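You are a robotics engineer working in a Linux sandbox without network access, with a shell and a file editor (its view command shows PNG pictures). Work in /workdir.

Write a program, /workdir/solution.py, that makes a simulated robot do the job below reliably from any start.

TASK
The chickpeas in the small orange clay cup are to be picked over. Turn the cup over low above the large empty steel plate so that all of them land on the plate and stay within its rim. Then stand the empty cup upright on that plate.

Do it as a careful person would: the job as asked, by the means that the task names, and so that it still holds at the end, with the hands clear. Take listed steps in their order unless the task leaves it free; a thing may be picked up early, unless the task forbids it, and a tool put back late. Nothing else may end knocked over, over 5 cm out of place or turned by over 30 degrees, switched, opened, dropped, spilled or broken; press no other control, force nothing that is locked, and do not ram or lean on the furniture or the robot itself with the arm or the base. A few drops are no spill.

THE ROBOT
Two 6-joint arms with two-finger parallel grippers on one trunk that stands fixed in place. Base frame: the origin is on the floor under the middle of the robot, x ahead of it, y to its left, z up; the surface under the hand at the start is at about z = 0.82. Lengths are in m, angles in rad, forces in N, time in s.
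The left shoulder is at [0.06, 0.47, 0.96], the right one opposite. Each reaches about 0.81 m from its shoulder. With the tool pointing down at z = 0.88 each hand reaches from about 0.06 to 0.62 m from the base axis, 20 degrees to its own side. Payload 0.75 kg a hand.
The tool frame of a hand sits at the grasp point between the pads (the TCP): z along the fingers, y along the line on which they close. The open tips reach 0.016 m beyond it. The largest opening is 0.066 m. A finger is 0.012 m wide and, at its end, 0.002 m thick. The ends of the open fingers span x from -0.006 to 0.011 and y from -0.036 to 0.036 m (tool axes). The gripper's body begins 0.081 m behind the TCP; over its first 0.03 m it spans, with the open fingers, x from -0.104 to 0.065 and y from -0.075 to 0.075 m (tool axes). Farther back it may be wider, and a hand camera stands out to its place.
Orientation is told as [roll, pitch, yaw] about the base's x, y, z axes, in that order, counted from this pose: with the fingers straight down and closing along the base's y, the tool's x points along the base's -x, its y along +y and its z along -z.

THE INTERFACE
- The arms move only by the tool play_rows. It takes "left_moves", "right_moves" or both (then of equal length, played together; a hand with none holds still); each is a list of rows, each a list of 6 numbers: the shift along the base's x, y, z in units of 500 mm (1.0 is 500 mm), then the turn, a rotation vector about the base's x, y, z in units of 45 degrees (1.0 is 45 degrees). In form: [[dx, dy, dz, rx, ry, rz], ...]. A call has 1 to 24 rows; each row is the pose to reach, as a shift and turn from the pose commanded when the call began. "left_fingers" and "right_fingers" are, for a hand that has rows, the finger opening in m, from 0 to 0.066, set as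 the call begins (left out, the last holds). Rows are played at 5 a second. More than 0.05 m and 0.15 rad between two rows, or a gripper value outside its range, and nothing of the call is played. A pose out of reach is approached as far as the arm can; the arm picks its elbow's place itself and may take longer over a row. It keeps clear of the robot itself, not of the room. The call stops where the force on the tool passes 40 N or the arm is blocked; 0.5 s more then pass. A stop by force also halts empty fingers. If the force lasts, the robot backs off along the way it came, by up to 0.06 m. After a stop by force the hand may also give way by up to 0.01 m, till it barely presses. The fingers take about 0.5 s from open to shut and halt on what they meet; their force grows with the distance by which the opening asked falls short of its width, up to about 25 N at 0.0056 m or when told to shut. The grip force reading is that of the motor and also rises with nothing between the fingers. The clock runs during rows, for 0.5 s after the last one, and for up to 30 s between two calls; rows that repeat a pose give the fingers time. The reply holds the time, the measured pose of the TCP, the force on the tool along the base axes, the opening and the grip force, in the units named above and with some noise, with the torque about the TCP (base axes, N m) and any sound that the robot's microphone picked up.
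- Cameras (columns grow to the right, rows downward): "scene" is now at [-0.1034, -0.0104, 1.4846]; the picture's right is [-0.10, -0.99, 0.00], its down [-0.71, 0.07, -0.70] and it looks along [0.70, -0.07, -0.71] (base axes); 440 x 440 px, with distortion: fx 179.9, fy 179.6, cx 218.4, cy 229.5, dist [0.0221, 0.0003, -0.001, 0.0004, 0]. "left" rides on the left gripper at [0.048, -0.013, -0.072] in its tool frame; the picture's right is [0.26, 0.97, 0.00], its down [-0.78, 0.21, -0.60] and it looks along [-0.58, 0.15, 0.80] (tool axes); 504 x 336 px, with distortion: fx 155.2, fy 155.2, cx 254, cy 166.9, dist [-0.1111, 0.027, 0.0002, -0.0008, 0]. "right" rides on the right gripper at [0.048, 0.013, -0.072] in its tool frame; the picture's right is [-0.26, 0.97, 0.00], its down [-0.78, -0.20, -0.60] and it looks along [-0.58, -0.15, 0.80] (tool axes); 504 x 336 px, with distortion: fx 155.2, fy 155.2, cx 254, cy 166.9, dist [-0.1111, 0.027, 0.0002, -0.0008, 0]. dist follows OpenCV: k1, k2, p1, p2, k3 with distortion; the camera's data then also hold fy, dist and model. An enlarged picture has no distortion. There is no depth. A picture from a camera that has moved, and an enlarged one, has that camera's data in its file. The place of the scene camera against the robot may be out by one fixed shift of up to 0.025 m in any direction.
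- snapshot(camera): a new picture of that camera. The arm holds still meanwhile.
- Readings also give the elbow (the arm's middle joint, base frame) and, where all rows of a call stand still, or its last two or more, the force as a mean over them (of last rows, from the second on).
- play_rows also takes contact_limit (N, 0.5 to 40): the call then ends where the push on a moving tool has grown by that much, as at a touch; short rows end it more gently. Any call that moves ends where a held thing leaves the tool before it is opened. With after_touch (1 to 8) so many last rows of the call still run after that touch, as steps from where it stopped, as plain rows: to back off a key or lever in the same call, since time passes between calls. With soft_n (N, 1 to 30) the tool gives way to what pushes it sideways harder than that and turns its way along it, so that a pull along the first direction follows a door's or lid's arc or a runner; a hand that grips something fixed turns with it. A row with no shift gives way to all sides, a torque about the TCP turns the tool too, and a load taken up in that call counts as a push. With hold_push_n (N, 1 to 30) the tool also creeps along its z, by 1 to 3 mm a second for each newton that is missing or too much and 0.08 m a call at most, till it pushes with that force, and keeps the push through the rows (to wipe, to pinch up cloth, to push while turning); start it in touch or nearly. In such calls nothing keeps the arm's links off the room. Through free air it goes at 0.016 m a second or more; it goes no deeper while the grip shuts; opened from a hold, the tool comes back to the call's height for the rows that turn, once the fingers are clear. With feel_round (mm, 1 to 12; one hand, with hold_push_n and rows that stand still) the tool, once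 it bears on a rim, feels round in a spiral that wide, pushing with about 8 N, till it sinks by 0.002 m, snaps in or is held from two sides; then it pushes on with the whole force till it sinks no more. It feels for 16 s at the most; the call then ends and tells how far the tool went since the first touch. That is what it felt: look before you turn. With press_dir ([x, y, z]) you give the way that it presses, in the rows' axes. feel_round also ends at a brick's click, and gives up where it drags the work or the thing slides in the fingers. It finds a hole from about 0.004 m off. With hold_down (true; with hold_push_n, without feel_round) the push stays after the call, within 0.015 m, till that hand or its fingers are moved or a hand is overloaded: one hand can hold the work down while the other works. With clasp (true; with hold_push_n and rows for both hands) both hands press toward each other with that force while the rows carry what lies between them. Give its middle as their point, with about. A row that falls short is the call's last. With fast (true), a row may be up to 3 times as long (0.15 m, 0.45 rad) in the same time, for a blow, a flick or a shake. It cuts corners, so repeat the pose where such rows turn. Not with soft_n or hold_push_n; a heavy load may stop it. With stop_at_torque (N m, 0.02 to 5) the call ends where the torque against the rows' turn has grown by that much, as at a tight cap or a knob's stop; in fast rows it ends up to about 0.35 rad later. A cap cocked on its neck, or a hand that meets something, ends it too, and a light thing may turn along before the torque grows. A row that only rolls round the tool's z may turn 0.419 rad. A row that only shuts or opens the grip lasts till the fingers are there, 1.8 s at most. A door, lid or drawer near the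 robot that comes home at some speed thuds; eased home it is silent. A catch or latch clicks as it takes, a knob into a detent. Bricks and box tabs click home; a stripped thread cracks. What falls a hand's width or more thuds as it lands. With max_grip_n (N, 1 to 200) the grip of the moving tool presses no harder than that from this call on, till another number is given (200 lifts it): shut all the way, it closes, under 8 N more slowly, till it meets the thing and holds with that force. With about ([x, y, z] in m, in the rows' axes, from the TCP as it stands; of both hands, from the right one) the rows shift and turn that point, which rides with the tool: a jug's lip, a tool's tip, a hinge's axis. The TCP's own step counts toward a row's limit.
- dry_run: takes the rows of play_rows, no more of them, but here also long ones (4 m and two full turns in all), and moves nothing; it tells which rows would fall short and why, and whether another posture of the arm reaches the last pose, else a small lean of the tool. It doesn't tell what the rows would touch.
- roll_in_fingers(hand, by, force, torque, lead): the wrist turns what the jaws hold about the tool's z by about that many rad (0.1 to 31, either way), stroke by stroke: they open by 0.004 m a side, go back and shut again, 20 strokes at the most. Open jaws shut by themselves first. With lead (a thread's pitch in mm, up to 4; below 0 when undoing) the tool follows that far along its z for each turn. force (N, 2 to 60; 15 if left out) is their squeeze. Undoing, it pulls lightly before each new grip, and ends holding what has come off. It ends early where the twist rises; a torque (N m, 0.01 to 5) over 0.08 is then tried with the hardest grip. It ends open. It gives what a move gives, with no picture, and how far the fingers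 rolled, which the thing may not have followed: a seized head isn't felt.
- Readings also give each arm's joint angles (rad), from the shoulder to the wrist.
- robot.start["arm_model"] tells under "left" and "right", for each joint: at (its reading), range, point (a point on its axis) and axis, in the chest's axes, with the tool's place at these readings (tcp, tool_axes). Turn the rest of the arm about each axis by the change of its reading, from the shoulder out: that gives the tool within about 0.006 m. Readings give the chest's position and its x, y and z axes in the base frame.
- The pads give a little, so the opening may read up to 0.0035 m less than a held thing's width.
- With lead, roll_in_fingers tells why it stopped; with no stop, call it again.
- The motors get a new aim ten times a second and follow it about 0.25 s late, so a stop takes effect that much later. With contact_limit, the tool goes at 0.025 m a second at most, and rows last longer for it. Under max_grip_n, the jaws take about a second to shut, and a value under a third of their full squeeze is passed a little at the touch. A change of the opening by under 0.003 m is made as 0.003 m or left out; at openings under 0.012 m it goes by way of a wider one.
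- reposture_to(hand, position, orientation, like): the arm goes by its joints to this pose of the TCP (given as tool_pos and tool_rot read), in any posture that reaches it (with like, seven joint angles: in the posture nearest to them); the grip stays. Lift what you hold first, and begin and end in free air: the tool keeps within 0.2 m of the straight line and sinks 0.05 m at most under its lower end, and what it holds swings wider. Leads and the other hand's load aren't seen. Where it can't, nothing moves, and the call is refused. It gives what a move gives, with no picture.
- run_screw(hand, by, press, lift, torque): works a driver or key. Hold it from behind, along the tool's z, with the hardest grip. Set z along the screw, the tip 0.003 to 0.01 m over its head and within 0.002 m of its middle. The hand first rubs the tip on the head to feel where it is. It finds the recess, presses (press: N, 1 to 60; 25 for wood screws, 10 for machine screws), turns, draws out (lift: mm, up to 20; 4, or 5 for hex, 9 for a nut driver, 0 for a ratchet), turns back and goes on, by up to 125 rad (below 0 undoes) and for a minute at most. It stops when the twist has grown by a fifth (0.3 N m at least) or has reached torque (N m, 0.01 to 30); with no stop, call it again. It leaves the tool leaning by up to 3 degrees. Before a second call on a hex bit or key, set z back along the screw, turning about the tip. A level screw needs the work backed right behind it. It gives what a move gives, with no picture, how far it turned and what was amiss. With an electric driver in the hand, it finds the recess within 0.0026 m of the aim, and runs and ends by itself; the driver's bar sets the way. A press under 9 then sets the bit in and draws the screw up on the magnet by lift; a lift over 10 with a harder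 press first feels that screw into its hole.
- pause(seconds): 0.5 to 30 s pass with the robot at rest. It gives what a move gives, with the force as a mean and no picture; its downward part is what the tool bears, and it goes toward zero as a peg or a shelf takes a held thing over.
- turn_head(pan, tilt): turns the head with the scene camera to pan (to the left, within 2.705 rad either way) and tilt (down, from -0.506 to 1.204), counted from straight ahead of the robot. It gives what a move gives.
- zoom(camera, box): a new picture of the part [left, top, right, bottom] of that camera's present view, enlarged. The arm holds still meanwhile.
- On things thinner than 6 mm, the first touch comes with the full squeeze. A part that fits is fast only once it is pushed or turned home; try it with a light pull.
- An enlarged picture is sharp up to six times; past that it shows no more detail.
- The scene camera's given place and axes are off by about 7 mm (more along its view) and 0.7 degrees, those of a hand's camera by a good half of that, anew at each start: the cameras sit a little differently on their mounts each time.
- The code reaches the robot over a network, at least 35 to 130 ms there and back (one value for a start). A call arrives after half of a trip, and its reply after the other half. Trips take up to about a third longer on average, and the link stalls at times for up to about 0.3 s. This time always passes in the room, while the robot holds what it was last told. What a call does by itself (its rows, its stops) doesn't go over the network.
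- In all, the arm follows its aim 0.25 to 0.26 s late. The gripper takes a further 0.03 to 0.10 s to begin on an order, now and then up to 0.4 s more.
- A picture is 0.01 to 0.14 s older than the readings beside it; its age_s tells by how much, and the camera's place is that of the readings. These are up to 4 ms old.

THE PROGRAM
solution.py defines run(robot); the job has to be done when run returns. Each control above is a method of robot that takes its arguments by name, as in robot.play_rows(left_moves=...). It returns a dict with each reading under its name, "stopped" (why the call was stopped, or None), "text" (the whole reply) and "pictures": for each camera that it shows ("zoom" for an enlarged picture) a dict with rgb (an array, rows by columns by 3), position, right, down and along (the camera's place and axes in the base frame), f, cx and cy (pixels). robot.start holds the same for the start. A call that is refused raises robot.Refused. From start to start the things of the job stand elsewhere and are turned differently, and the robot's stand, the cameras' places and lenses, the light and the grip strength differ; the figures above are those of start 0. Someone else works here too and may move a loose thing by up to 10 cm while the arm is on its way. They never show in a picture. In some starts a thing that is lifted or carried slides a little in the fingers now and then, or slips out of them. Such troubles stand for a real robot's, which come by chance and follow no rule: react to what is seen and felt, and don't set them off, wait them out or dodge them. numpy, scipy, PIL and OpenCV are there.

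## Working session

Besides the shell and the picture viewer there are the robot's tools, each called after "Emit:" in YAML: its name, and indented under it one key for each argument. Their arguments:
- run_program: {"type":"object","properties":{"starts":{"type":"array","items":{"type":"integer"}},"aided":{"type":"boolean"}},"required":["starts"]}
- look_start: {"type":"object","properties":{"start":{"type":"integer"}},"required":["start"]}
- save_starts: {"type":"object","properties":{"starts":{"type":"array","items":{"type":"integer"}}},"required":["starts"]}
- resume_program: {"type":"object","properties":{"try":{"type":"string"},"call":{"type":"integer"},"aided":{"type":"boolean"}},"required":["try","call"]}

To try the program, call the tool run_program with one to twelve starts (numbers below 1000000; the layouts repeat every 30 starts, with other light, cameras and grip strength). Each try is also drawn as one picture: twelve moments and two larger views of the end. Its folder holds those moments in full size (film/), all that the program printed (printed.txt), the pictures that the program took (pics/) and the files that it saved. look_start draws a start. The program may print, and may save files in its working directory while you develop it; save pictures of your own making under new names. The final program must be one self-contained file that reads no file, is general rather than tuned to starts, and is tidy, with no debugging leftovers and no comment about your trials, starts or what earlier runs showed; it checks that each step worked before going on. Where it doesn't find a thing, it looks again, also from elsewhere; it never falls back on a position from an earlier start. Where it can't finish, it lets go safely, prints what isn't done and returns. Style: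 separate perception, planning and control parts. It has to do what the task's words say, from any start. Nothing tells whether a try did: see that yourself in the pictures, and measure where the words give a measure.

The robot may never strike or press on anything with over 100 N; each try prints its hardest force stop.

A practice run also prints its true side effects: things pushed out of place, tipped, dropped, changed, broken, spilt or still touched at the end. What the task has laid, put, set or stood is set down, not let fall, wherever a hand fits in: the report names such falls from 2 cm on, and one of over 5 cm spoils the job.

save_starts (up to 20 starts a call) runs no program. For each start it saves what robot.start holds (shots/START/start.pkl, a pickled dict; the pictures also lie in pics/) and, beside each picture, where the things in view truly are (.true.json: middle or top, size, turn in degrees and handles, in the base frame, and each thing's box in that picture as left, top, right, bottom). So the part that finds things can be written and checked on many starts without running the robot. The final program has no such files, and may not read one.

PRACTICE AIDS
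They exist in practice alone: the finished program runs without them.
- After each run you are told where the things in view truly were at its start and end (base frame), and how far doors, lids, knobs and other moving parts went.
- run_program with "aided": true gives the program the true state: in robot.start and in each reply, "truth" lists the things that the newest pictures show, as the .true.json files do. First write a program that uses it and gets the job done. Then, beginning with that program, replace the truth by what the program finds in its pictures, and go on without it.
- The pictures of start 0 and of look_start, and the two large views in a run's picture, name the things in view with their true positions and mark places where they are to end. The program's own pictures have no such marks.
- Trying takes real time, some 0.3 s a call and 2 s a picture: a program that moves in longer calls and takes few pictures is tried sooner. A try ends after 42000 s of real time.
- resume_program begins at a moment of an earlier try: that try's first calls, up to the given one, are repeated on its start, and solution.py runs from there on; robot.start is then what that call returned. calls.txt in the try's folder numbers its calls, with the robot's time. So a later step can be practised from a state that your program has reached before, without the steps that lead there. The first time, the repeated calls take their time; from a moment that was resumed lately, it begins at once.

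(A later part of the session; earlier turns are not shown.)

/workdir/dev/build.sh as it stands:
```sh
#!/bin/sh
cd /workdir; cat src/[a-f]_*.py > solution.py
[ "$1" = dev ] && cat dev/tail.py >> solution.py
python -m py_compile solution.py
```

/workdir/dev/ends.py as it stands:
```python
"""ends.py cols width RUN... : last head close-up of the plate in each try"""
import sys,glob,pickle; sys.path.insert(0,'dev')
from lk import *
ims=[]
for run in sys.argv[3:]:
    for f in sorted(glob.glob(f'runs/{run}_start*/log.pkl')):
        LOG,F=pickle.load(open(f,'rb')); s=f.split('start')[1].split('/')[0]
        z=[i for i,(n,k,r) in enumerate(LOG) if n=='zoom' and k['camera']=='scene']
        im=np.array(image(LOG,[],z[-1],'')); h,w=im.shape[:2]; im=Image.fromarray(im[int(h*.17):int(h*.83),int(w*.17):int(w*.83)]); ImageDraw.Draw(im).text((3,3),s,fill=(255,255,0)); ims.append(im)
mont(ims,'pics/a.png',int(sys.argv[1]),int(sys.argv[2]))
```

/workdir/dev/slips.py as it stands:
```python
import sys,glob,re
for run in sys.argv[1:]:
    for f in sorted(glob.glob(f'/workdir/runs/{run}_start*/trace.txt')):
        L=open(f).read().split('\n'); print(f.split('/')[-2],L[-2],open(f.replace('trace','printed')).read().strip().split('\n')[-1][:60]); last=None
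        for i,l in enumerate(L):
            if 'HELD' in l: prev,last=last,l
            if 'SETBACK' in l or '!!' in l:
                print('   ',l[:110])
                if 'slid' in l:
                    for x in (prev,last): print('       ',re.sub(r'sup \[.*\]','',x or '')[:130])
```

View /workdir/pics/a.png

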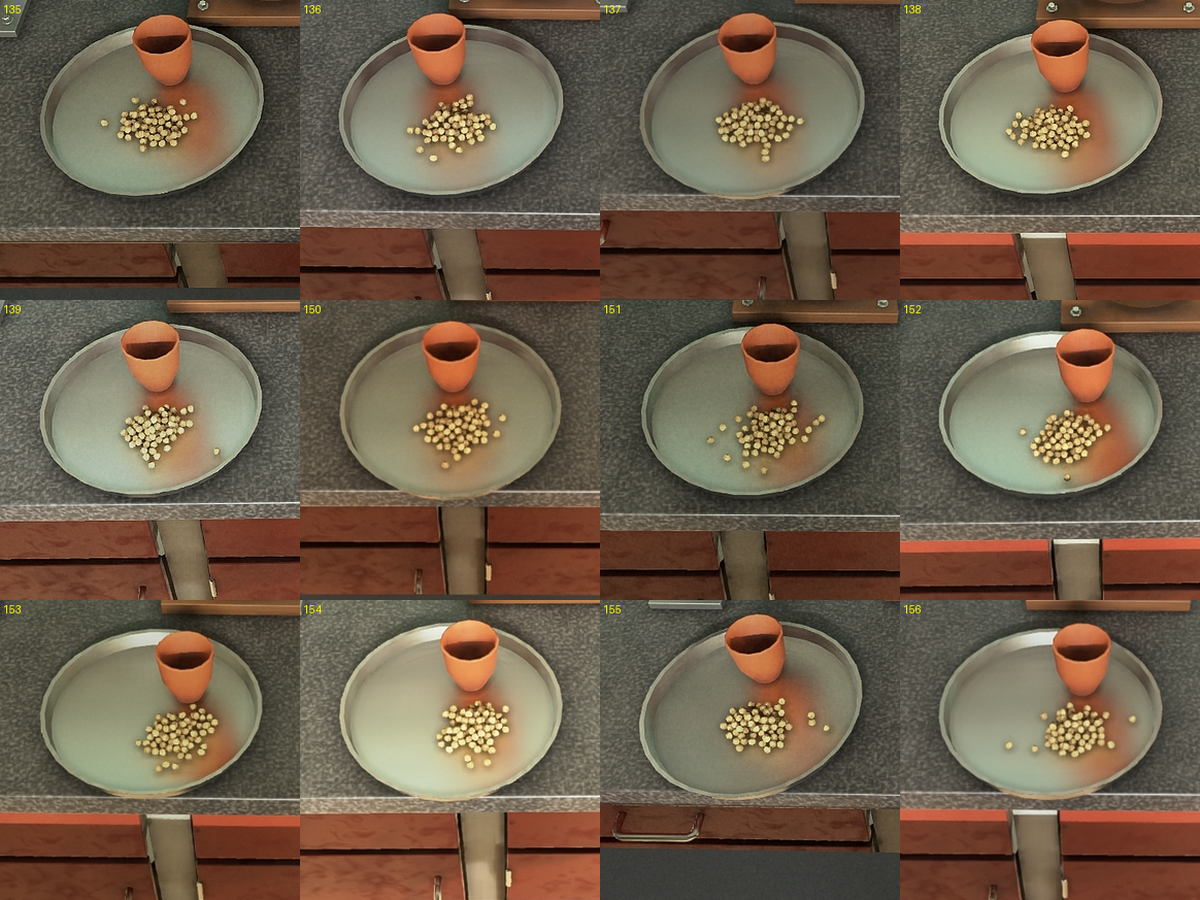

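Emit:
run_program:
  starts: [157,158,159,160,161,162,163,164,165,166,167,168]

```text
start 157: the program ran to its end; ended at 189 s after 151 calls; force stops 0; side effects: none; picture: runs/043_start157/film.png
truly, at the start (base frame, m): clay cup middle [0.413, -0.181, 0.855], turned -95.0 degrees; thali plate middle [0.408, 0.293, 0.833], turned 2.0 degrees; hand mill crank middle [0.64, 0.316, 0.898], turned to -0.0 degrees (shut 0.0, open 360.0); puri press lid middle [0.551, -0.29, 0.857], turned to -0.0 degrees (shut 0.0, open 105.0)
truly, at the end (base frame, m): clay cup middle [0.469, 0.312, 0.859], turned -66.0 degrees; thali plate middle [0.408, 0.293, 0.833], turned 2.0 degrees; dough ball middle [0.45, -0.54, 0.839]; thali plate middle [0.45, -0.57, 0.833], turned 180.0 degrees; dough ball middle [0.45, -0.6, 0.839]; puri press lid middle [0.551, -0.29, 0.857], turned to -0.0 degrees (shut 0.0, open 105.0); hand mill crank middle [0.64, 0.316, 0.898], turned to -0.0 degrees (shut 0.0, open 360.0)
truly, parts that move: hand mill crank turns from 0 (shut) to 360 (open) degrees: -0 at the start, -0 to -0 on the way, -0 at the end; puri press lid turns from 0 (shut) to 105 (open) degrees: -0 at the start, -0 to -0 on the way, -0 at the end; churn paddle turns from 0 (shut) to 360 (open) degrees: -0 at the start, -0 to -0 on the way, -0 at the end; utensil drawer slides from 0 (shut) to 336 (open) mm: 0 at the start, 0 to 0 on the way, 0 at the end; churn crank turns from 0 (shut) to 360 (open) degrees: -0 at the start, -0 to -0 on the way, -0 at the end; churn head slides from 0 (shut) to 140 (open) mm: -0 at the start, -0 to -0 on the way, -0 at the end; masala drawer slides from 0 (shut) to 336 (open) mm: 0 at the start, 0 to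 0 on the way, 0 at the end
Done.

start 158: the program ran to its end; ended at 133 s after 104 calls; force stops 0; side effects: none; picture: runs/043_start158/film.png
truly, at the start (base frame, m): clay cup middle [0.346, -0.158, 0.855], turned 93.0 degrees; thali plate middle [0.426, 0.124, 0.833], turned -100.0 degrees; puri press lid middle [0.551, -0.34, 0.857], turned to -0.0 degrees (shut 0.0, open 105.0); churn crank middle [0.73, -0.054, 1.022], turned to -0.0 degrees (shut 0.0, open 360.0); hand mill crank middle [0.64, 0.266, 0.898], turned to -0.0 degrees (shut 0.0, open 360.0); utensil drawer middle [0.493, -0.2, 0.679], slid to 0.0 (shut 0.0, open 0.336)
truly, at the end (base frame, m): clay cup middle [0.487, 0.113, 0.859], turned 132.0 degrees; thali plate middle [0.426, 0.124, 0.833], turned -100.0 degrees; dough ball middle [0.45, -0.59, 0.839]; thali plate middle [0.45, -0.62, 0.833], turned 180.0 degrees; dough ball middle [0.45, -0.65, 0.839]; puri press lid middle [0.551, -0.34, 0.857], turned to -0.0 degrees (shut 0.0, open 105.0)
truly, parts that move: puri press lid turns from 0 (shut) to 105 (open) degrees: -0 at the start, -0 to -0 on the way, -0 at the end; churn crank turns from 0 (shut) to 360 (open) degrees: -0 at the start, -0 to -0 on the way, -0 at the end; hand mill crank turns from 0 (shut) to 360 (open) degrees: -0 at the start, -0 to -0 on the way, -0 at the end; utensil drawer slides from 0 (shut) to 336 (open) mm: 0 at the start, 0 to 0 on the way, 0 at the end; churn paddle turns from 0 (shut) to 360 (open) degrees: -0 at the start, -0 to -0 on the way, -0 at the end; masala drawer slides from 0 (shut) to 336 (open) mm: 0 at the start, 0 to 0 on the way, 0 at the end; churn head slides from 0 (shut) to 140 (open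) mm: -0 at the start, -0 to -0 on the way, -0 at the end
Done.

start 159: the program ran to its end; ended at 274 s after 221 calls; force stops 0; side effects: none; picture: runs/043_start159/film.png
truly, at the start (base frame, m): clay cup middle [0.495, -0.183, 0.855], turned 126.0 degrees; thali plate middle [0.412, 0.129, 0.833], turned -83.0 degrees; puri press lid middle [0.551, -0.29, 0.857], turned to -0.0 degrees (shut 0.0, open 105.0); utensil drawer middle [0.493, -0.15, 0.679], slid to 0.0 (shut 0.0, open 0.336); churn crank middle [0.73, -0.004, 1.022], turned to -0.0 degrees (shut 0.0, open 360.0)
truly, at the end (base frame, m): clay cup middle [0.462, 0.129, 0.859], turned 168.0 degrees; thali plate middle [0.412, 0.129, 0.833], turned -83.0 degrees; dough ball middle [0.45, -0.54, 0.839]; thali plate middle [0.45, -0.57, 0.833], turned -180.0 degrees; dough ball middle [0.45, -0.6, 0.839]; puri press lid middle [0.551, -0.29, 0.857], turned to -0.0 degrees (shut 0.0, open 105.0); hand mill crank middle [0.64, 0.316, 0.898], turned to -0.0 degrees (shut 0.0, open 360.0)
truly, parts that move: puri press lid turns from 0 (shut) to 105 (open) degrees: -0 at the start, -0 to -0 on the way, -0 at the end; utensil drawer slides from 0 (shut) to 336 (open) mm: 0 at the start, 0 to 0 on the way, 0 at the end; churn crank turns from 0 (shut) to 360 (open) degrees: -0 at the start, -0 to -0 on the way, -0 at the end; hand mill crank turns from 0 (shut) to 360 (open) degrees: -0 at the start, -0 to -0 on the way, -0 at the end; churn paddle turns from 0 (shut) to 360 (open) degrees: -0 at the start, -0 to -0 on the way, -0 at the end; churn head slides from 0 (shut) to 140 (open) mm: -0 at the start, -0 to -0 on the way, -0 at the end; masala drawer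 slides from 0 (shut) to 336 (open) mm: 0 at the start, 0 to 0 on the way, 0 at the end
Setback: the cup has slid in the fingers
Done.

start 160: the program ran to its end; ended at 209 s after 160 calls; force stops 0; side effects: none; picture: runs/043_start160/film.png
truly, at the start (base frame, m): clay cup middle [0.537, -0.054, 0.855], turned 68.0 degrees; thali plate middle [0.396, 0.17, 0.833], turned -92.0 degrees; puri press lid middle [0.551, -0.29, 0.857], turned to -0.0 degrees (shut 0.0, open 105.0)
truly, at the end (base frame, m): clay cup middle [0.457, 0.169, 0.859], turned 63.0 degrees; thali plate middle [0.396, 0.17, 0.833], turned -92.0 degrees; dough ball middle [0.45, -0.54, 0.839]; thali plate middle [0.45, -0.57, 0.833], turned -180.0 degrees; dough ball middle [0.45, -0.6, 0.839]; puri press lid middle [0.551, -0.29, 0.857], turned to -0.0 degrees (shut 0.0, open 105.0); hand mill crank middle [0.64, 0.316, 0.898], turned to -0.0 degrees (shut 0.0, open 360.0)
truly, parts that move: puri press lid turns from 0 (shut) to 105 (open) degrees: -0 at the start, -0 to -0 on the way, -0 at the end; hand mill crank turns from 0 (shut) to 360 (open) degrees: -0 at the start, -0 to -0 on the way, -0 at the end; churn crank turns from 0 (shut) to 360 (open) degrees: -0 at the start, -0 to -0 on the way, -0 at the end; churn paddle turns from 0 (shut) to 360 (open) degrees: -0 at the start, -0 to -0 on the way, -0 at the end; utensil drawer slides from 0 (shut) to 336 (open) mm: 0 at the start, 0 to 0 on the way, 0 at the end; churn head slides from 0 (shut) to 140 (open) mm: -0 at the start, -0 to -0 on the way, -0 at the end; masala drawer slides from 0 (shut) to 336 (open) mm: 0 at the start, 0 to 0 on the way, 0 at the end
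Done.

start 161: the program ran to its end; ended at 207 s after 167 calls; force stops 0; side effects: none; picture: runs/043_start161/film.png
truly, at the start (base frame, m): clay cup middle [0.375, -0.24, 0.855], turned -29.0 degrees; thali plate middle [0.352, 0.132, 0.833], turned 93.0 degrees; hand mill crank middle [0.59, 0.216, 0.898], turned to -0.0 degrees (shut 0.0, open 360.0); puri press lid middle [0.501, -0.39, 0.857], turned to -0.0 degrees (shut 0.0, open 105.0); churn crank middle [0.68, -0.104, 1.022], turned to -0.0 degrees (shut 0.0, open 360.0); churn pot middle [0.65, -0.05, 0.906], turned 180.0 degrees; churn paddle middle [0.65, -0.05, 0.889], turned to -0.0 degrees (shut 0.0, open 360.0); churn head middle [0.702, -0.05, 1.066], slid to -0.0 (shut 0.0, open 0.14)
truly, at the end (base frame, m): clay cup middle [0.412, 0.152, 0.859], turned 28.0 degrees; thali plate middle [0.352, 0.132, 0.833], turned 93.0 degrees; puri press lid middle [0.501, -0.39, 0.857], turned to -0.0 degrees (shut 0.0, open 105.0); dough ball middle [0.4, -0.64, 0.839]; thali plate middle [0.4, -0.67, 0.833], turned 180.0 degrees; dough ball middle [0.4, -0.7, 0.839]; hand mill crank middle [0.59, 0.216, 0.898], turned to -0.0 degrees (shut 0.0, open 360.0)
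truly, parts that move: hand mill crank turns from 0 (shut) to 360 (open) degrees: -0 at the start, -0 to -0 on the way, -0 at the end; puri press lid turns from 0 (shut) to 105 (open) degrees: -0 at the start, -0 to -0 on the way, -0 at the end; churn crank turns from 0 (shut) to 360 (open) degrees: -0 at the start, -0 to -0 on the way, -0 at the end; churn paddle turns from 0 (shut) to 360 (open) degrees: -0 at the start, -0 to -0 on the way, -0 at the end; churn head slides from 0 (shut) to 140 (open) mm: -0 at the start, -0 to -0 on the way, -0 at the end; utensil drawer slides from 0 (shut) to 336 (open) mm: 0 at the start, 0 to 0 on the way, 0 at the end; masala drawer slides from 0 (shut) to 336 (open) mm: 0 at the start, 0 to 0 on the way, 0 at the end
Done.

start 162: the program ran to its end; ended at 133 s after 110 calls; force stops 0; side effects: none; picture: runs/043_start162/film.png
truly, at the start (base frame, m): clay cup middle [0.466, -0.072, 0.855], turned -42.0 degrees; thali plate middle [0.484, 0.164, 0.833], turned 178.0 degrees; hand mill crank middle [0.69, 0.316, 0.898], turned to -0.0 degrees (shut 0.0, open 360.0); puri press lid middle [0.601, -0.29, 0.857], turned to -0.0 degrees (shut 0.0, open 105.0)
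truly, at the end (base frame, m): clay cup middle [0.536, 0.202, 0.859], turned 29.0 degrees; thali plate middle [0.484, 0.164, 0.833], turned 178.0 degrees; dough ball middle [0.5, -0.54, 0.839]; thali plate middle [0.5, -0.57, 0.833], turned -180.0 degrees; dough ball middle [0.5, -0.6, 0.839]; puri press lid middle [0.601, -0.29, 0.857], turned to -0.0 degrees (shut 0.0, open 105.0)
truly, parts that move: hand mill crank turns from 0 (shut) to 360 (open) degrees: -0 at the start, -0 to -0 on the way, -0 at the end; puri press lid turns from 0 (shut) to 105 (open) degrees: -0 at the start, -0 to -0 on the way, -0 at the end; churn paddle turns from 0 (shut) to 360 (open) degrees: -0 at the start, -0 to -0 on the way, -0 at the end; churn head slides from 0 (shut) to 140 (open) mm: -0 at the start, -0 to -0 on the way, -0 at the end; churn crank turns from 0 (shut) to 360 (open) degrees: -0 at the start, -0 to -0 on the way, -0 at the end; masala drawer slides from 0 (shut) to 336 (open) mm: 0 at the start, 0 to 0 on the way, 0 at the end; utensil drawer slides from 0 (shut) to 336 (open) mm: 0 at the start, 0 to 0 on the way, 0 at the end
Done.

start 163: the program ran to its end; ended at 142 s after 115 calls; force stops 0; side effects: none; picture: runs/043_start163/film.png
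truly, at the start (base frame, m): clay cup middle [0.474, -0.218, 0.855], turned 143.0 degrees; thali plate middle [0.413, 0.023, 0.833], turned -3.0 degrees; puri press lid middle [0.551, -0.39, 0.857], turned to -0.0 degrees (shut 0.0, open 105.0); churn crank middle [0.73, -0.104, 1.022], turned to -0.0 degrees (shut 0.0, open 360.0); hand mill crank middle [0.64, 0.216, 0.898], turned to -0.0 degrees (shut 0.0, open 360.0)
truly, at the end (base frame, m): clay cup middle [0.461, 0.009, 0.859], turned -179.0 degrees; thali plate middle [0.413, 0.023, 0.833], turned -3.0 degrees; dough ball middle [0.45, -0.64, 0.839]; puri press lid middle [0.551, -0.39, 0.857], turned to -0.0 degrees (shut 0.0, open 105.0); thali plate middle [0.45, -0.67, 0.833], turned -180.0 degrees; dough ball middle [0.45, -0.7, 0.839]
truly, parts that move: puri press lid turns from 0 (shut) to 105 (open) degrees: -0 at the start, -0 to -0 on the way, -0 at the end; churn crank turns from 0 (shut) to 360 (open) degrees: -0 at the start, -0 to -0 on the way, -0 at the end; hand mill crank turns from 0 (shut) to 360 (open) degrees: -0 at the start, -0 to -0 on the way, -0 at the end; churn paddle turns from 0 (shut) to 360 (open) degrees: -0 at the start, -0 to -0 on the way, -0 at the end; churn head slides from 0 (shut) to 140 (open) mm: -0 at the start, -0 to -0 on the way, -0 at the end; utensil drawer slides from 0 (shut) to 336 (open) mm: 0 at the start, 0 to 0 on the way, 0 at the end; masala drawer slides from 0 (shut) to 336 (open) mm: 0 at the start, 0 to 0 on the way, 0 at the end
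Done.

start 164: the program ran to its end; ended at 142 s after 109 calls; force stops 0; side effects: none; picture: runs/043_start164/film.png
truly, at the start (base frame, m): clay cup middle [0.534, -0.15, 0.855], turned -13.0 degrees; thali plate middle [0.411, 0.065, 0.833], turned 5.0 degrees; puri press lid middle [0.551, -0.34, 0.857], turned to -0.0 degrees (shut 0.0, open 105.0); hand mill crank middle [0.64, 0.266, 0.898], turned to -0.0 degrees (shut 0.0, open 360.0)
truly, at the end (base frame, m): clay cup middle [0.46, 0.032, 0.859], turned 33.0 degrees; thali plate middle [0.411, 0.065, 0.833], turned 5.0 degrees; dough ball middle [0.45, -0.59, 0.839]; thali plate middle [0.45, -0.62, 0.833], turned 180.0 degrees; dough ball middle [0.45, -0.65, 0.839]; puri press lid middle [0.551, -0.34, 0.857], turned to -0.0 degrees (shut 0.0, open 105.0)
truly, parts that move: puri press lid turns from 0 (shut) to 105 (open) degrees: -0 at the start, -0 to -0 on the way, -0 at the end; hand mill crank turns from 0 (shut) to 360 (open) degrees: -0 at the start, -0 to -0 on the way, -0 at the end; churn crank turns from 0 (shut) to 360 (open) degrees: -0 at the start, -0 to -0 on the way, -0 at the end; churn paddle turns from 0 (shut) to 360 (open) degrees: -0 at the start, -0 to -0 on the way, -0 at the end; churn head slides from 0 (shut) to 140 (open) mm: -0 at the start, -0 to -0 on the way, -0 at the end; utensil drawer slides from 0 (shut) to 336 (open) mm: 0 at the start, 0 to 0 on the way, 0 at the end; masala drawer slides from 0 (shut) to 336 (open) mm: 0 at the start, 0 to 0 on the way, 0 at the end
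Done.

start 165: the program ran to its end; ended at 145 s after 116 calls; force stops 0; side effects: none; picture: runs/043_start165/film.png
truly, at the start (base frame, m): clay cup middle [0.295, -0.093, 0.855], turned 15.0 degrees; thali plate middle [0.405, 0.18, 0.833], turned 180.0 degrees; hand mill crank middle [0.59, 0.316, 0.898], turned to -0.0 degrees (shut 0.0, open 360.0); puri press lid middle [0.501, -0.29, 0.857], turned to -0.0 degrees (shut 0.0, open 105.0); churn crank middle [0.68, -0.004, 1.022], turned to -0.0 degrees (shut 0.0, open 360.0); churn head middle [0.702, 0.05, 1.066], slid to -0.0 (shut 0.0, open 0.14); churn pot middle [0.65, 0.05, 0.906], turned 180.0 degrees; churn paddle middle [0.65, 0.05, 0.889], turned to -0.0 degrees (shut 0.0, open 360.0); utensil drawer middle [0.443, -0.15, 0.679], slid to 0.0 (shut 0.0, open 0.336)
truly, at the end (base frame, m): clay cup middle [0.463, 0.178, 0.859], turned 57.0 degrees; thali plate middle [0.405, 0.18, 0.833], turned 180.0 degrees; dough ball middle [0.4, -0.54, 0.839]; thali plate middle [0.4, -0.57, 0.833], turned 180.0 degrees; dough ball middle [0.4, -0.6, 0.839]; puri press lid middle [0.501, -0.29, 0.857], turned to -0.0 degrees (shut 0.0, open 105.0); hand mill crank middle [0.59, 0.316, 0.898], turned to -0.0 degrees (shut 0.0, open 360.0); lime half middle [0.38, -0.77, 0.83], turned 180.0 degrees
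truly, parts that move: hand mill crank turns from 0 (shut) to 360 (open) degrees: -0 at the start, -0 to -0 on the way, -0 at the end; puri press lid turns from 0 (shut) to 105 (open) degrees: -0 at the start, -0 to -0 on the way, -0 at the end; churn crank turns from 0 (shut) to 360 (open) degrees: -0 at the start, -0 to -0 on the way, -0 at the end; churn head slides from 0 (shut) to 140 (open) mm: -0 at the start, -0 to -0 on the way, -0 at the end; churn paddle turns from 0 (shut) to 360 (open) degrees: -0 at the start, -0 to -0 on the way, -0 at the end; utensil drawer slides from 0 (shut) to 336 (open) mm: 0 at the start, 0 to 0 on the way, 0 at the end; masala drawer slides from 0 (shut) to 336 (open) mm: 0 at the start, 0 to 0 on the way, 0 at the end
Done.

start 166: the program ran to its end; ended at 260 s after 226 calls; force stops 0; side effects: none; picture: runs/043_start166/film.png
truly, at the start (base frame, m): clay cup middle [0.503, -0.064, 0.855], turned 8.0 degrees; thali plate middle [0.436, 0.134, 0.833], turned 177.0 degrees; hand mill crank middle [0.64, 0.316, 0.898], turned to -0.0 degrees (shut 0.0, open 360.0); puri press lid middle [0.551, -0.29, 0.857], turned to -0.0 degrees (shut 0.0, open 105.0)
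truly, at the end (base frame, m): clay cup middle [0.484, 0.124, 0.859], turned 76.0 degrees; thali plate middle [0.436, 0.134, 0.833], turned 177.0 degrees; dough ball middle [0.45, -0.54, 0.839]; thali plate middle [0.45, -0.57, 0.833], turned -180.0 degrees; dough ball middle [0.45, -0.6, 0.839]; puri press lid middle [0.551, -0.29, 0.857], turned to -0.0 degrees (shut 0.0, open 105.0); hand mill crank middle [0.64, 0.316, 0.898], turned to -0.0 degrees (shut 0.0, open 360.0)
truly, parts that move: hand mill crank turns from 0 (shut) to 360 (open) degrees: -0 at the start, -0 to -0 on the way, -0 at the end; puri press lid turns from 0 (shut) to 105 (open) degrees: -0 at the start, -0 to -0 on the way, -0 at the end; churn crank turns from 0 (shut) to 360 (open) degrees: -0 at the start, -0 to -0 on the way, -0 at the end; churn paddle turns from 0 (shut) to 360 (open) degrees: -0 at the start, -0 to -0 on the way, -0 at the end; churn head slides from 0 (shut) to 140 (open) mm: -0 at the start, -0 to -0 on the way, -0 at the end; utensil drawer slides from 0 (shut) to 336 (open) mm: 0 at the start, 0 to 0 on the way, 0 at the end; masala drawer slides from 0 (shut) to 336 (open) mm: 0 at the start, 0 to 0 on the way, 0 at the end
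Setback: the cup has slid in the fingers
Done.

start 167: the program ran to its end; ended at 210 s after 166 calls; force stops 0; side effects: none; picture: runs/043_start167/film.png
truly, at the start (base frame, m): clay cup middle [0.488, -0.226, 0.855], turned -162.0 degrees; thali plate middle [0.414, 0.14, 0.833], turned -5.0 degrees; lime half middle [0.43, -0.82, 0.83], turned 180.0 degrees; dough ball middle [0.45, -0.65, 0.839]; lime half middle [0.43, -0.875, 0.83], turned 180.0 degrees; thali plate middle [0.45, -0.62, 0.833], turned 180.0 degrees; dough ball middle [0.45, -0.59, 0.839]; lime press ram middle [0.68, -0.86, 1.072], slid to -0.0 (shut 0.0, open 0.064); steel tumbler middle [0.68, -0.64, 0.872], turned 180.0 degrees; bowl drawer middle [0.493, -0.78, 0.679], slid to 0.0 (shut 0.0, open 0.336); hand mill crank middle [0.64, 0.266, 0.898], turned to -0.0 degrees (shut 0.0, open 360.0)
truly, at the end (base frame, m): clay cup middle [0.474, 0.138, 0.859], turned -94.0 degrees; thali plate middle [0.414, 0.14, 0.833], turned -5.0 degrees; dough ball middle [0.45, -0.59, 0.839]; thali plate middle [0.45, -0.62, 0.833], turned 180.0 degrees; dough ball middle [0.45, -0.65, 0.839]; puri press lid middle [0.551, -0.34, 0.857], turned to -0.0 degrees (shut 0.0, open 105.0); hand mill crank middle [0.64, 0.266, 0.898], turned to -0.0 degrees (shut 0.0, open 360.0)
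truly, parts that move: lime press ram slides from 0 (shut) to 64 (open) mm: -0 at the start, -0 to -0 on the way, -0 at the end; bowl drawer slides from 0 (shut) to 336 (open) mm: 0 at the start, 0 to 0 on the way, 0 at the end; hand mill crank turns from 0 (shut) to 360 (open) degrees: -0 at the start, -0 to -0 on the way, -0 at the end; puri press lid turns from 0 (shut) to 105 (open) degrees: -0 at the start, -0 to -0 on the way, -0 at the end; churn paddle turns from 0 (shut) to 360 (open) degrees: -0 at the start, -0 to -0 on the way, -0 at the end; churn crank turns from 0 (shut) to 360 (open) degrees: -0 at the start, -0 to -0 on the way, -0 at the end; churn head slides from 0 (shut) to 140 (open) mm: -0 at the start, -0 to -0 on the way, -0 at the end; utensil drawer slides from 0 (shut) to 336 (open) mm: 0 at the start, 0 to 0 on the way, 0 at the end
Done.

start 168: the program ran to its end; ended at 198 s after 170 calls; force stops 0; side effects: none; picture: runs/043_start168/film.png
truly, at the start (base frame, m): clay cup middle [0.487, -0.163, 0.855], turned 65.0 degrees; thali plate middle [0.491, 0.123, 0.833], turned 172.0 degrees; puri press lid middle [0.601, -0.29, 0.857], turned to -0.0 degrees (shut 0.0, open 105.0)
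truly, at the end (base frame, m): clay cup middle [0.53, 0.096, 0.859], turned 107.0 degrees; thali plate middle [0.491, 0.123, 0.833], turned 172.0 degrees; dough ball middle [0.5, -0.54, 0.839]; thali plate middle [0.5, -0.57, 0.833], turned 180.0 degrees; dough ball middle [0.5, -0.6, 0.839]; puri press lid middle [0.601, -0.29, 0.857], turned to -0.0 degrees (shut 0.0, open 105.0)
truly, parts that move: puri press lid turns from 0 (shut) to 105 (open) degrees: -0 at the start, -0 to -0 on the way, -0 at the end; churn crank turns from 0 (shut) to 360 (open) degrees: -0 at the start, -0 to -0 on the way, -0 at the end; churn paddle turns from 0 (shut) to 360 (open) degrees: -0 at the start, -0 to -0 on the way, -0 at the end; utensil drawer slides from 0 (shut) to 336 (open) mm: 0 at the start, 0 to 0 on the way, 0 at the end; churn head slides from 0 (shut) to 140 (open) mm: -0 at the start, -0 to -0 on the way, -0 at the end; hand mill crank turns from 0 (shut) to 360 (open) degrees: -0 at the start, -0 to -0 on the way, -0 at the end; masala drawer slides from 0 (shut) to 336 (open) mm: 0 at the start, 0 to 0 on the way, 0 at the end
Done.
```

```bash
cd /workdir; python dev/slips.py 043 | grep -B1 -A2 SETBACK | cut -c1-200; python dev/ends.py 6 220 043
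```

```text
043_start159 [221] end t=270.2 Done.
    [47] SETBACK the cup has slid in the fingers
        [45]   HELD t=45.6 mid(f,l,up) [ 0.5 -0.3 -0.7] pitch 40.2 side 0.5 gap 0.0564 sq 30.0  tilt 1 1.2s
        [47]   HELD t=49.0 mid(f,l,up) [ -2.9   0.3 -30.4] pitch 39.7 side -0.6 gap 0.0601 sq 30.3  tilt 1 1.0s
--
043_start166 [226] end t=256.6 Done.
    [102] SETBACK the cup has slid in the fingers
        [100]   HELD t=102.2 mid(f,l,up) [-0.1  0.8  1.1] pitch 41.2 side -0.4 gap 0.055 sq 28.3  tilt 1 1.6s
        [102]   HELD t=105.7 mid(f,l,up) [  1.2   0.7 -35. ] pitch 52.1 side 0.0 gap 0.057 sq 28.4  tilt 11 1.3s
```

View /workdir/pics/a.png

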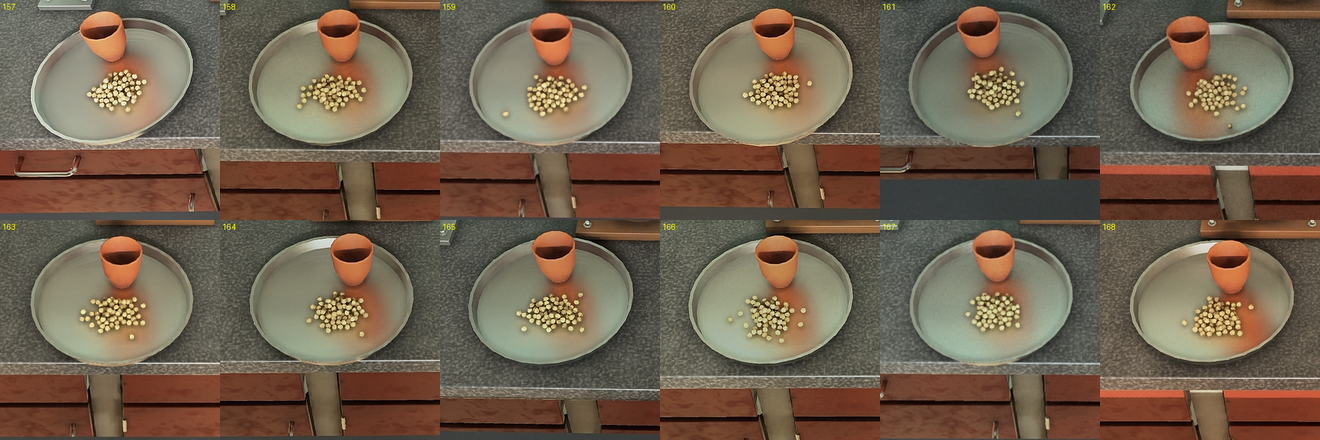

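```bash
cd /workdir; dev/build.sh; cp solution.py dev/final_candidate.py; grep -n "open(\|pickle\|truth\|import " solution.py; awk 'length>100' solution.py | wc -l; wc -l solution.py; tail -5 solution.py; md5sum solution.py
```

```text
6:import copy
7:from dataclasses import dataclass
9:import cv2
10:import numpy as np
11:from scipy import ndimage
12:from scipy.optimize import least_squares
13:from scipy.spatial.transform import Rotation
0
1595 solution.py


def run(robot):
    undone = Job(robot).do()
    print("Not done: " + ", ".join(undone) + "." if undone else "Done.")
f90aba34d96d07386212cd704d33ea1c  solution.py
```

Emit:
run_program:
  starts: [20,21,22,23,24,25,26,27,28,29]

```text
start 20: the program ran to its end; ended at 226 s after 185 calls; force stops 0; side effects: none; picture: runs/044_start20/film.png
truly, at the start (base frame, m): clay cup middle [0.459, -0.177, 0.855], turned -29.0 degrees; thali plate middle [0.406, 0.141, 0.833], turned 91.0 degrees; puri press lid middle [0.551, -0.34, 0.857], turned to -0.0 degrees (shut 0.0, open 105.0); hand mill crank middle [0.64, 0.266, 0.898], turned to -0.0 degrees (shut 0.0, open 360.0)
truly, at the end (base frame, m): clay cup middle [0.457, 0.151, 0.859], turned 24.0 degrees; thali plate middle [0.406, 0.141, 0.833], turned 91.0 degrees; dough ball middle [0.45, -0.59, 0.839]; thali plate middle [0.45, -0.62, 0.833], turned 180.0 degrees; dough ball middle [0.45, -0.65, 0.839]; puri press lid middle [0.551, -0.34, 0.857], turned to -0.0 degrees (shut 0.0, open 105.0)
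truly, parts that move: puri press lid turns from 0 (shut) to 105 (open) degrees: -0 at the start, -0 to -0 on the way, -0 at the end; hand mill crank turns from 0 (shut) to 360 (open) degrees: -0 at the start, -0 to -0 on the way, -0 at the end; churn paddle turns from 0 (shut) to 360 (open) degrees: -0 at the start, -0 to -0 on the way, -0 at the end; churn crank turns from 0 (shut) to 360 (open) degrees: -0 at the start, -0 to -0 on the way, -0 at the end; churn head slides from 0 (shut) to 140 (open) mm: -0 at the start, -0 to -0 on the way, -0 at the end; utensil drawer slides from 0 (shut) to 336 (open) mm: 0 at the start, 0 to 0 on the way, 0 at the end; masala drawer slides from 0 (shut) to 336 (open) mm: 0 at the start, 0 to 0 on the way, 0 at the end
Setback: the cup has slid in the fingers
Done.

start 21: the program ran to its end; ended at 145 s after 108 calls; force stops 0; side effects: none; picture: runs/044_start21/film.png
truly, at the start (base frame, m): clay cup middle [0.564, -0.157, 0.855], turned 60.0 degrees; thali plate middle [0.423, 0.114, 0.833], turned -83.0 degrees; dough ball middle [0.45, -0.65, 0.839]; dough ball middle [0.45, -0.59, 0.839]; thali plate middle [0.45, -0.62, 0.833], turned -180.0 degrees; lime half middle [0.43, -0.82, 0.83], turned 180.0 degrees; lime half middle [0.43, -0.875, 0.83], turned 180.0 degrees
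truly, at the end (base frame, m): clay cup middle [0.465, 0.062, 0.859], turned 92.0 degrees; thali plate middle [0.423, 0.114, 0.833], turned -83.0 degrees; dough ball middle [0.45, -0.59, 0.839]; thali plate middle [0.45, -0.62, 0.833], turned -180.0 degrees; dough ball middle [0.45, -0.65, 0.839]; puri press lid middle [0.551, -0.34, 0.857], turned to -0.0 degrees (shut 0.0, open 105.0)
truly, parts that move: puri press lid turns from 0 (shut) to 105 (open) degrees: -0 at the start, -0 to -0 on the way, -0 at the end; churn crank turns from 0 (shut) to 360 (open) degrees: -0 at the start, -0 to -0 on the way, -0 at the end; churn paddle turns from 0 (shut) to 360 (open) degrees: -0 at the start, -0 to -0 on the way, -0 at the end; churn head slides from 0 (shut) to 140 (open) mm: -0 at the start, -0 to -0 on the way, -0 at the end; utensil drawer slides from 0 (shut) to 336 (open) mm: 0 at the start, 0 to 0 on the way, 0 at the end; hand mill crank turns from 0 (shut) to 360 (open) degrees: -0 at the start, -0 to -0 on the way, -0 at the end; masala drawer slides from 0 (shut) to 336 (open) mm: 0 at the start, 0 to 0 on the way, 0 at the end
Done.

start 22: the program ran to its end; ended at 205 s after 163 calls; force stops 0; side effects: none; picture: runs/044_start22/film.png
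truly, at the start (base frame, m): clay cup middle [0.588, -0.177, 0.855], turned 85.0 degrees; thali plate middle [0.437, 0.127, 0.833], turned -86.0 degrees; puri press lid middle [0.551, -0.34, 0.857], turned to -0.0 degrees (shut 0.0, open 105.0); hand mill crank middle [0.64, 0.266, 0.898], turned to -0.0 degrees (shut 0.0, open 360.0); churn crank middle [0.73, -0.054, 1.022], turned to -0.0 degrees (shut 0.0, open 360.0)
truly, at the end (base frame, m): clay cup middle [0.484, 0.097, 0.859], turned 143.0 degrees; thali plate middle [0.437, 0.127, 0.833], turned -86.0 degrees; dough ball middle [0.45, -0.59, 0.839]; thali plate middle [0.45, -0.62, 0.833], turned 180.0 degrees; puri press lid middle [0.551, -0.34, 0.857], turned to -0.0 degrees (shut 0.0, open 105.0); dough ball middle [0.45, -0.65, 0.839]
truly, parts that move: puri press lid turns from 0 (shut) to 105 (open) degrees: -0 at the start, -0 to -0 on the way, -0 at the end; hand mill crank turns from 0 (shut) to 360 (open) degrees: -0 at the start, -0 to -0 on the way, -0 at the end; churn crank turns from 0 (shut) to 360 (open) degrees: -0 at the start, -0 to -0 on the way, -0 at the end; churn paddle turns from 0 (shut) to 360 (open) degrees: -0 at the start, -0 to -0 on the way, -0 at the end; churn head slides from 0 (shut) to 140 (open) mm: -0 at the start, -0 to -0 on the way, -0 at the end; utensil drawer slides from 0 (shut) to 336 (open) mm: 0 at the start, 0 to 0 on the way, 0 at the end; masala drawer slides from 0 (shut) to 336 (open) mm: 0 at the start, 0 to 0 on the way, 0 at the end
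Done.

start 23: the program ran to its end; ended at 199 s after 161 calls; force stops 0; side effects: none; picture: runs/044_start23/film.png
truly, at the start (base frame, m): clay cup middle [0.421, -0.169, 0.855], turned 163.0 degrees; thali plate middle [0.358, 0.137, 0.833], turned -98.0 degrees; puri press lid middle [0.501, -0.34, 0.857], turned to -0.0 degrees (shut 0.0, open 105.0); hand mill crank middle [0.59, 0.266, 0.898], turned to -0.0 degrees (shut 0.0, open 360.0); churn crank middle [0.68, -0.054, 1.022], turned to -0.0 degrees (shut 0.0, open 360.0); churn pot middle [0.65, 0.0, 0.906], turned 180.0 degrees; churn paddle middle [0.65, 0.0, 0.889], turned to -0.0 degrees (shut 0.0, open 360.0); churn head middle [0.702, 0.0, 1.066], slid to -0.0 (shut 0.0, open 0.14)
truly, at the end (base frame, m): clay cup middle [0.417, 0.126, 0.859], turned 175.0 degrees; thali plate middle [0.358, 0.137, 0.833], turned -98.0 degrees; dough ball middle [0.4, -0.59, 0.839]; puri press lid middle [0.501, -0.34, 0.857], turned to -0.0 degrees (shut 0.0, open 105.0); thali plate middle [0.4, -0.62, 0.833], turned 180.0 degrees; dough ball middle [0.4, -0.65, 0.839]; hand mill crank middle [0.59, 0.266, 0.898], turned to -0.0 degrees (shut 0.0, open 360.0)
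truly, parts that move: puri press lid turns from 0 (shut) to 105 (open) degrees: -0 at the start, -0 to -0 on the way, -0 at the end; hand mill crank turns from 0 (shut) to 360 (open) degrees: -0 at the start, -0 to -0 on the way, -0 at the end; churn crank turns from 0 (shut) to 360 (open) degrees: -0 at the start, -0 to -0 on the way, -0 at the end; churn paddle turns from 0 (shut) to 360 (open) degrees: -0 at the start, -0 to -0 on the way, -0 at the end; churn head slides from 0 (shut) to 140 (open) mm: -0 at the start, -0 to -0 on the way, -0 at the end; utensil drawer slides from 0 (shut) to 336 (open) mm: 0 at the start, 0 to 0 on the way, 0 at the end; masala drawer slides from 0 (shut) to 336 (open) mm: 0 at the start, 0 to 0 on the way, 0 at the end
Done.

start 24: the program ran to its end; ended at 131 s after 101 calls; force stops 0; side effects: none; picture: runs/044_start24/film.png
truly, at the start (base frame, m): clay cup middle [0.407, -0.122, 0.855], turned -162.0 degrees; thali plate middle [0.42, 0.107, 0.833], turned 20.0 degrees; hand mill crank middle [0.64, 0.266, 0.898], turned to -0.0 degrees (shut 0.0, open 360.0)
truly, at the end (base frame, m): clay cup middle [0.456, 0.054, 0.859], turned -126.0 degrees; thali plate middle [0.42, 0.107, 0.833], turned 20.0 degrees; dough ball middle [0.45, -0.59, 0.839]; thali plate middle [0.45, -0.62, 0.833], turned 180.0 degrees; dough ball middle [0.45, -0.65, 0.839]; puri press lid middle [0.551, -0.34, 0.857], turned to -0.0 degrees (shut 0.0, open 105.0)
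truly, parts that move: hand mill crank turns from 0 (shut) to 360 (open) degrees: -0 at the start, -0 to -0 on the way, -0 at the end; puri press lid turns from 0 (shut) to 105 (open) degrees: -0 at the start, -0 to -0 on the way, -0 at the end; churn crank turns from 0 (shut) to 360 (open) degrees: -0 at the start, -0 to -0 on the way, -0 at the end; churn paddle turns from 0 (shut) to 360 (open) degrees: -0 at the start, -0 to -0 on the way, -0 at the end; utensil drawer slides from 0 (shut) to 336 (open) mm: 0 at the start, 0 to 0 on the way, 0 at the end; churn head slides from 0 (shut) to 140 (open) mm: -0 at the start, -0 to -0 on the way, -0 at the end; masala drawer slides from 0 (shut) to 336 (open) mm: 0 at the start, 0 to 0 on the way, 0 at the end
Done.

start 25: the program ran to its end; ended at 141 s after 109 calls; force stops 0; side effects: none; picture: runs/044_start25/film.png
truly, at the start (base frame, m): clay cup middle [0.305, -0.143, 0.855], turned -154.0 degrees; thali plate middle [0.389, 0.114, 0.833], turned -5.0 degrees; puri press lid middle [0.501, -0.34, 0.857], turned to -0.0 degrees (shut 0.0, open 105.0); churn crank middle [0.68, -0.054, 1.022], turned to -0.0 degrees (shut 0.0, open 360.0); hand mill crank middle [0.59, 0.266, 0.898], turned to -0.0 degrees (shut 0.0, open 360.0); churn pot middle [0.65, 0.0, 0.906], turned 180.0 degrees; churn paddle middle [0.65, 0.0, 0.889], turned to -0.0 degrees (shut 0.0, open 360.0); churn head middle [0.702, 0.0, 1.066], slid to -0.0 (shut 0.0, open 0.14)
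truly, at the end (base frame, m): clay cup middle [0.448, 0.127, 0.859], turned -125.0 degrees; thali plate middle [0.389, 0.114, 0.833], turned -5.0 degrees; dough ball middle [0.4, -0.59, 0.839]; puri press lid middle [0.501, -0.34, 0.857], turned to -0.0 degrees (shut 0.0, open 105.0); thali plate middle [0.4, -0.62, 0.833], turned -180.0 degrees; dough ball middle [0.4, -0.65, 0.839]; hand mill crank middle [0.59, 0.266, 0.898], turned to -0.0 degrees (shut 0.0, open 360.0)
truly, parts that move: puri press lid turns from 0 (shut) to 105 (open) degrees: -0 at the start, -0 to -0 on the way, -0 at the end; churn crank turns from 0 (shut) to 360 (open) degrees: -0 at the start, -0 to -0 on the way, -0 at the end; hand mill crank turns from 0 (shut) to 360 (open) degrees: -0 at the start, -0 to -0 on the way, -0 at the end; churn paddle turns from 0 (shut) to 360 (open) degrees: -0 at the start, -0 to -0 on the way, -0 at the end; churn head slides from 0 (shut) to 140 (open) mm: -0 at the start, -0 to -0 on the way, -0 at the end; masala drawer slides from 0 (shut) to 336 (open) mm: 0 at the start, 0 to 0 on the way, 0 at the end; utensil drawer slides from 0 (shut) to 336 (open) mm: 0 at the start, 0 to 0 on the way, 0 at the end
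Done.

start 26: the program ran to its end; ended at 136 s after 107 calls; force stops 0; side effects: none; picture: runs/044_start26/film.png
truly, at the start (base frame, m): clay cup middle [0.47, -0.005, 0.855], turned -25.0 degrees; thali plate middle [0.419, 0.219, 0.833], turned 73.0 degrees; hand mill crank middle [0.64, 0.266, 0.898], turned to -0.0 degrees (shut 0.0, open 360.0); churn crank middle [0.73, -0.054, 1.022], turned to -0.0 degrees (shut 0.0, open 360.0)
truly, at the end (base frame, m): clay cup middle [0.459, 0.271, 0.859], turned 49.0 degrees; thali plate middle [0.419, 0.219, 0.833], turned 73.0 degrees; dough ball middle [0.45, -0.59, 0.839]; thali plate middle [0.45, -0.62, 0.833], turned 180.0 degrees; dough ball middle [0.45, -0.65, 0.839]; puri press lid middle [0.551, -0.34, 0.857], turned to -0.0 degrees (shut 0.0, open 105.0)
truly, parts that move: hand mill crank turns from 0 (shut) to 360 (open) degrees: -0 at the start, -0 to -0 on the way, -0 at the end; churn crank turns from 0 (shut) to 360 (open) degrees: -0 at the start, -0 to -0 on the way, -0 at the end; puri press lid turns from 0 (shut) to 105 (open) degrees: -0 at the start, -0 to -0 on the way, -0 at the end; masala drawer slides from 0 (shut) to 336 (open) mm: 0 at the start, 0 to 0 on the way, 0 at the end; churn paddle turns from 0 (shut) to 360 (open) degrees: -0 at the start, -0 to -0 on the way, -0 at the end; churn head slides from 0 (shut) to 140 (open) mm: -0 at the start, -0 to -0 on the way, -0 at the end; utensil drawer slides from 0 (shut) to 336 (open) mm: 0 at the start, 0 to 0 on the way, 0 at the end
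Done.

start 27: the program ran to its end; ended at 143 s after 111 calls; force stops 0; side effects: none; picture: runs/044_start27/film.png
truly, at the start (base frame, m): clay cup middle [0.323, -0.268, 0.855], turned 74.0 degrees; thali plate middle [0.381, 0.081, 0.833], turned 164.0 degrees; puri press lid middle [0.501, -0.39, 0.857], turned to -0.0 degrees (shut 0.0, open 105.0); churn crank middle [0.68, -0.104, 1.022], turned to -0.0 degrees (shut 0.0, open 360.0); hand mill crank middle [0.59, 0.216, 0.898], turned to -0.0 degrees (shut 0.0, open 360.0); churn pot middle [0.65, -0.05, 0.906], turned 180.0 degrees; churn paddle middle [0.65, -0.05, 0.889], turned to -0.0 degrees (shut 0.0, open 360.0); churn head middle [0.702, -0.05, 1.066], slid to -0.0 (shut 0.0, open 0.14); utensil drawer middle [0.443, -0.25, 0.679], slid to 0.0 (shut 0.0, open 0.336)
truly, at the end (base frame, m): clay cup middle [0.429, 0.06, 0.859], turned 94.0 degrees; thali plate middle [0.381, 0.081, 0.833], turned 164.0 degrees; puri press lid middle [0.501, -0.39, 0.857], turned to -0.0 degrees (shut 0.0, open 105.0); dough ball middle [0.4, -0.64, 0.839]; thali plate middle [0.4, -0.67, 0.833], turned -180.0 degrees; dough ball middle [0.4, -0.7, 0.839]; hand mill crank middle [0.59, 0.216, 0.898], turned to -0.0 degrees (shut 0.0, open 360.0)
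truly, parts that move: puri press lid turns from 0 (shut) to 105 (open) degrees: -0 at the start, -0 to -0 on the way, -0 at the end; churn crank turns from 0 (shut) to 360 (open) degrees: -0 at the start, -0 to -0 on the way, -0 at the end; hand mill crank turns from 0 (shut) to 360 (open) degrees: -0 at the start, -0 to -0 on the way, -0 at the end; churn paddle turns from 0 (shut) to 360 (open) degrees: -0 at the start, -0 to -0 on the way, -0 at the end; churn head slides from 0 (shut) to 140 (open) mm: -0 at the start, -0 to -0 on the way, -0 at the end; utensil drawer slides from 0 (shut) to 336 (open) mm: 0 at the start, 0 to 0 on the way, 0 at the end; masala drawer slides from 0 (shut) to 336 (open) mm: 0 at the start, 0 to 0 on the way, 0 at the end
Done.

start 28: the program ran to its end; ended at 132 s after 102 calls; force stops 0; side effects: none; picture: runs/044_start28/film.png
truly, at the start (base frame, m): clay cup middle [0.405, -0.097, 0.855], turned 104.0 degrees; thali plate middle [0.455, 0.13, 0.833], turned 180.0 degrees; puri press lid middle [0.551, -0.34, 0.857], turned to -0.0 degrees (shut 0.0, open 105.0); hand mill crank middle [0.64, 0.266, 0.898], turned to -0.0 degrees (shut 0.0, open 360.0)
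truly, at the end (base frame, m): clay cup middle [0.514, 0.132, 0.859], turned 156.0 degrees; thali plate middle [0.455, 0.13, 0.833], turned 180.0 degrees; dough ball middle [0.45, -0.59, 0.839]; thali plate middle [0.45, -0.62, 0.833], turned 180.0 degrees; dough ball middle [0.45, -0.65, 0.839]; puri press lid middle [0.551, -0.34, 0.857], turned to -0.0 degrees (shut 0.0, open 105.0)
truly, parts that move: puri press lid turns from 0 (shut) to 105 (open) degrees: -0 at the start, -0 to -0 on the way, -0 at the end; hand mill crank turns from 0 (shut) to 360 (open) degrees: -0 at the start, -0 to -0 on the way, -0 at the end; churn paddle turns from 0 (shut) to 360 (open) degrees: -0 at the start, -0 to -0 on the way, -0 at the end; masala drawer slides from 0 (shut) to 336 (open) mm: 0 at the start, 0 to 0 on the way, 0 at the end; churn head slides from 0 (shut) to 140 (open) mm: -0 at the start, -0 to -0 on the way, -0 at the end; churn crank turns from 0 (shut) to 360 (open) degrees: -0 at the start, -0 to -0 on the way, -0 at the end; utensil drawer slides from 0 (shut) to 336 (open) mm: 0 at the start, 0 to 0 on the way, 0 at the end
Done.

start 29: the program ran to its end; ended at 190 s after 152 calls; force stops 0; side effects: none; picture: runs/044_start29/film.png
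truly, at the start (base frame, m): clay cup middle [0.508, -0.184, 0.855], turned -145.0 degrees; thali plate middle [0.406, 0.178, 0.833], turned 84.0 degrees; dough ball middle [0.45, -0.65, 0.839]; lime half middle [0.43, -0.82, 0.83], turned 180.0 degrees; thali plate middle [0.45, -0.62, 0.833], turned -180.0 degrees; dough ball middle [0.45, -0.59, 0.839]; lime half middle [0.43, -0.875, 0.83], turned 180.0 degrees; lime half middle [0.43, -0.93, 0.83], turned 180.0 degrees; lime press ram middle [0.68, -0.86, 1.072], slid to -0.0 (shut 0.0, open 0.064); steel tumbler middle [0.68, -0.64, 0.872], turned -180.0 degrees; bowl drawer middle [0.493, -0.78, 0.679], slid to 0.0 (shut 0.0, open 0.336); hand mill crank middle [0.64, 0.266, 0.898], turned to -0.0 degrees (shut 0.0, open 360.0)
truly, at the end (base frame, m): clay cup middle [0.467, 0.167, 0.859], turned -135.0 degrees; thali plate middle [0.406, 0.178, 0.833], turned 84.0 degrees; dough ball middle [0.45, -0.59, 0.839]; thali plate middle [0.45, -0.62, 0.833], turned -180.0 degrees; dough ball middle [0.45, -0.65, 0.839]; puri press lid middle [0.551, -0.34, 0.857], turned to -0.0 degrees (shut 0.0, open 105.0)
truly, parts that move: lime press ram slides from 0 (shut) to 64 (open) mm: -0 at the start, -0 to -0 on the way, -0 at the end; bowl drawer slides from 0 (shut) to 336 (open) mm: 0 at the start, 0 to 0 on the way, 0 at the end; hand mill crank turns from 0 (shut) to 360 (open) degrees: -0 at the start, -0 to -0 on the way, -0 at the end; puri press lid turns from 0 (shut) to 105 (open) degrees: -0 at the start, -0 to -0 on the way, -0 at the end; churn paddle turns from 0 (shut) to 360 (open) degrees: -0 at the start, -0 to -0 on the way, -0 at the end; churn crank turns from 0 (shut) to 360 (open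) degrees: -0 at the start, -0 to -0 on the way, -0 at the end; utensil drawer slides from 0 (shut) to 336 (open) mm: 0 at the start, 0 to 0 on the way, 0 at the end; churn head slides from 0 (shut) to 140 (open) mm: -0 at the start, -0 to -0 on the way, -0 at the end
Done.
```

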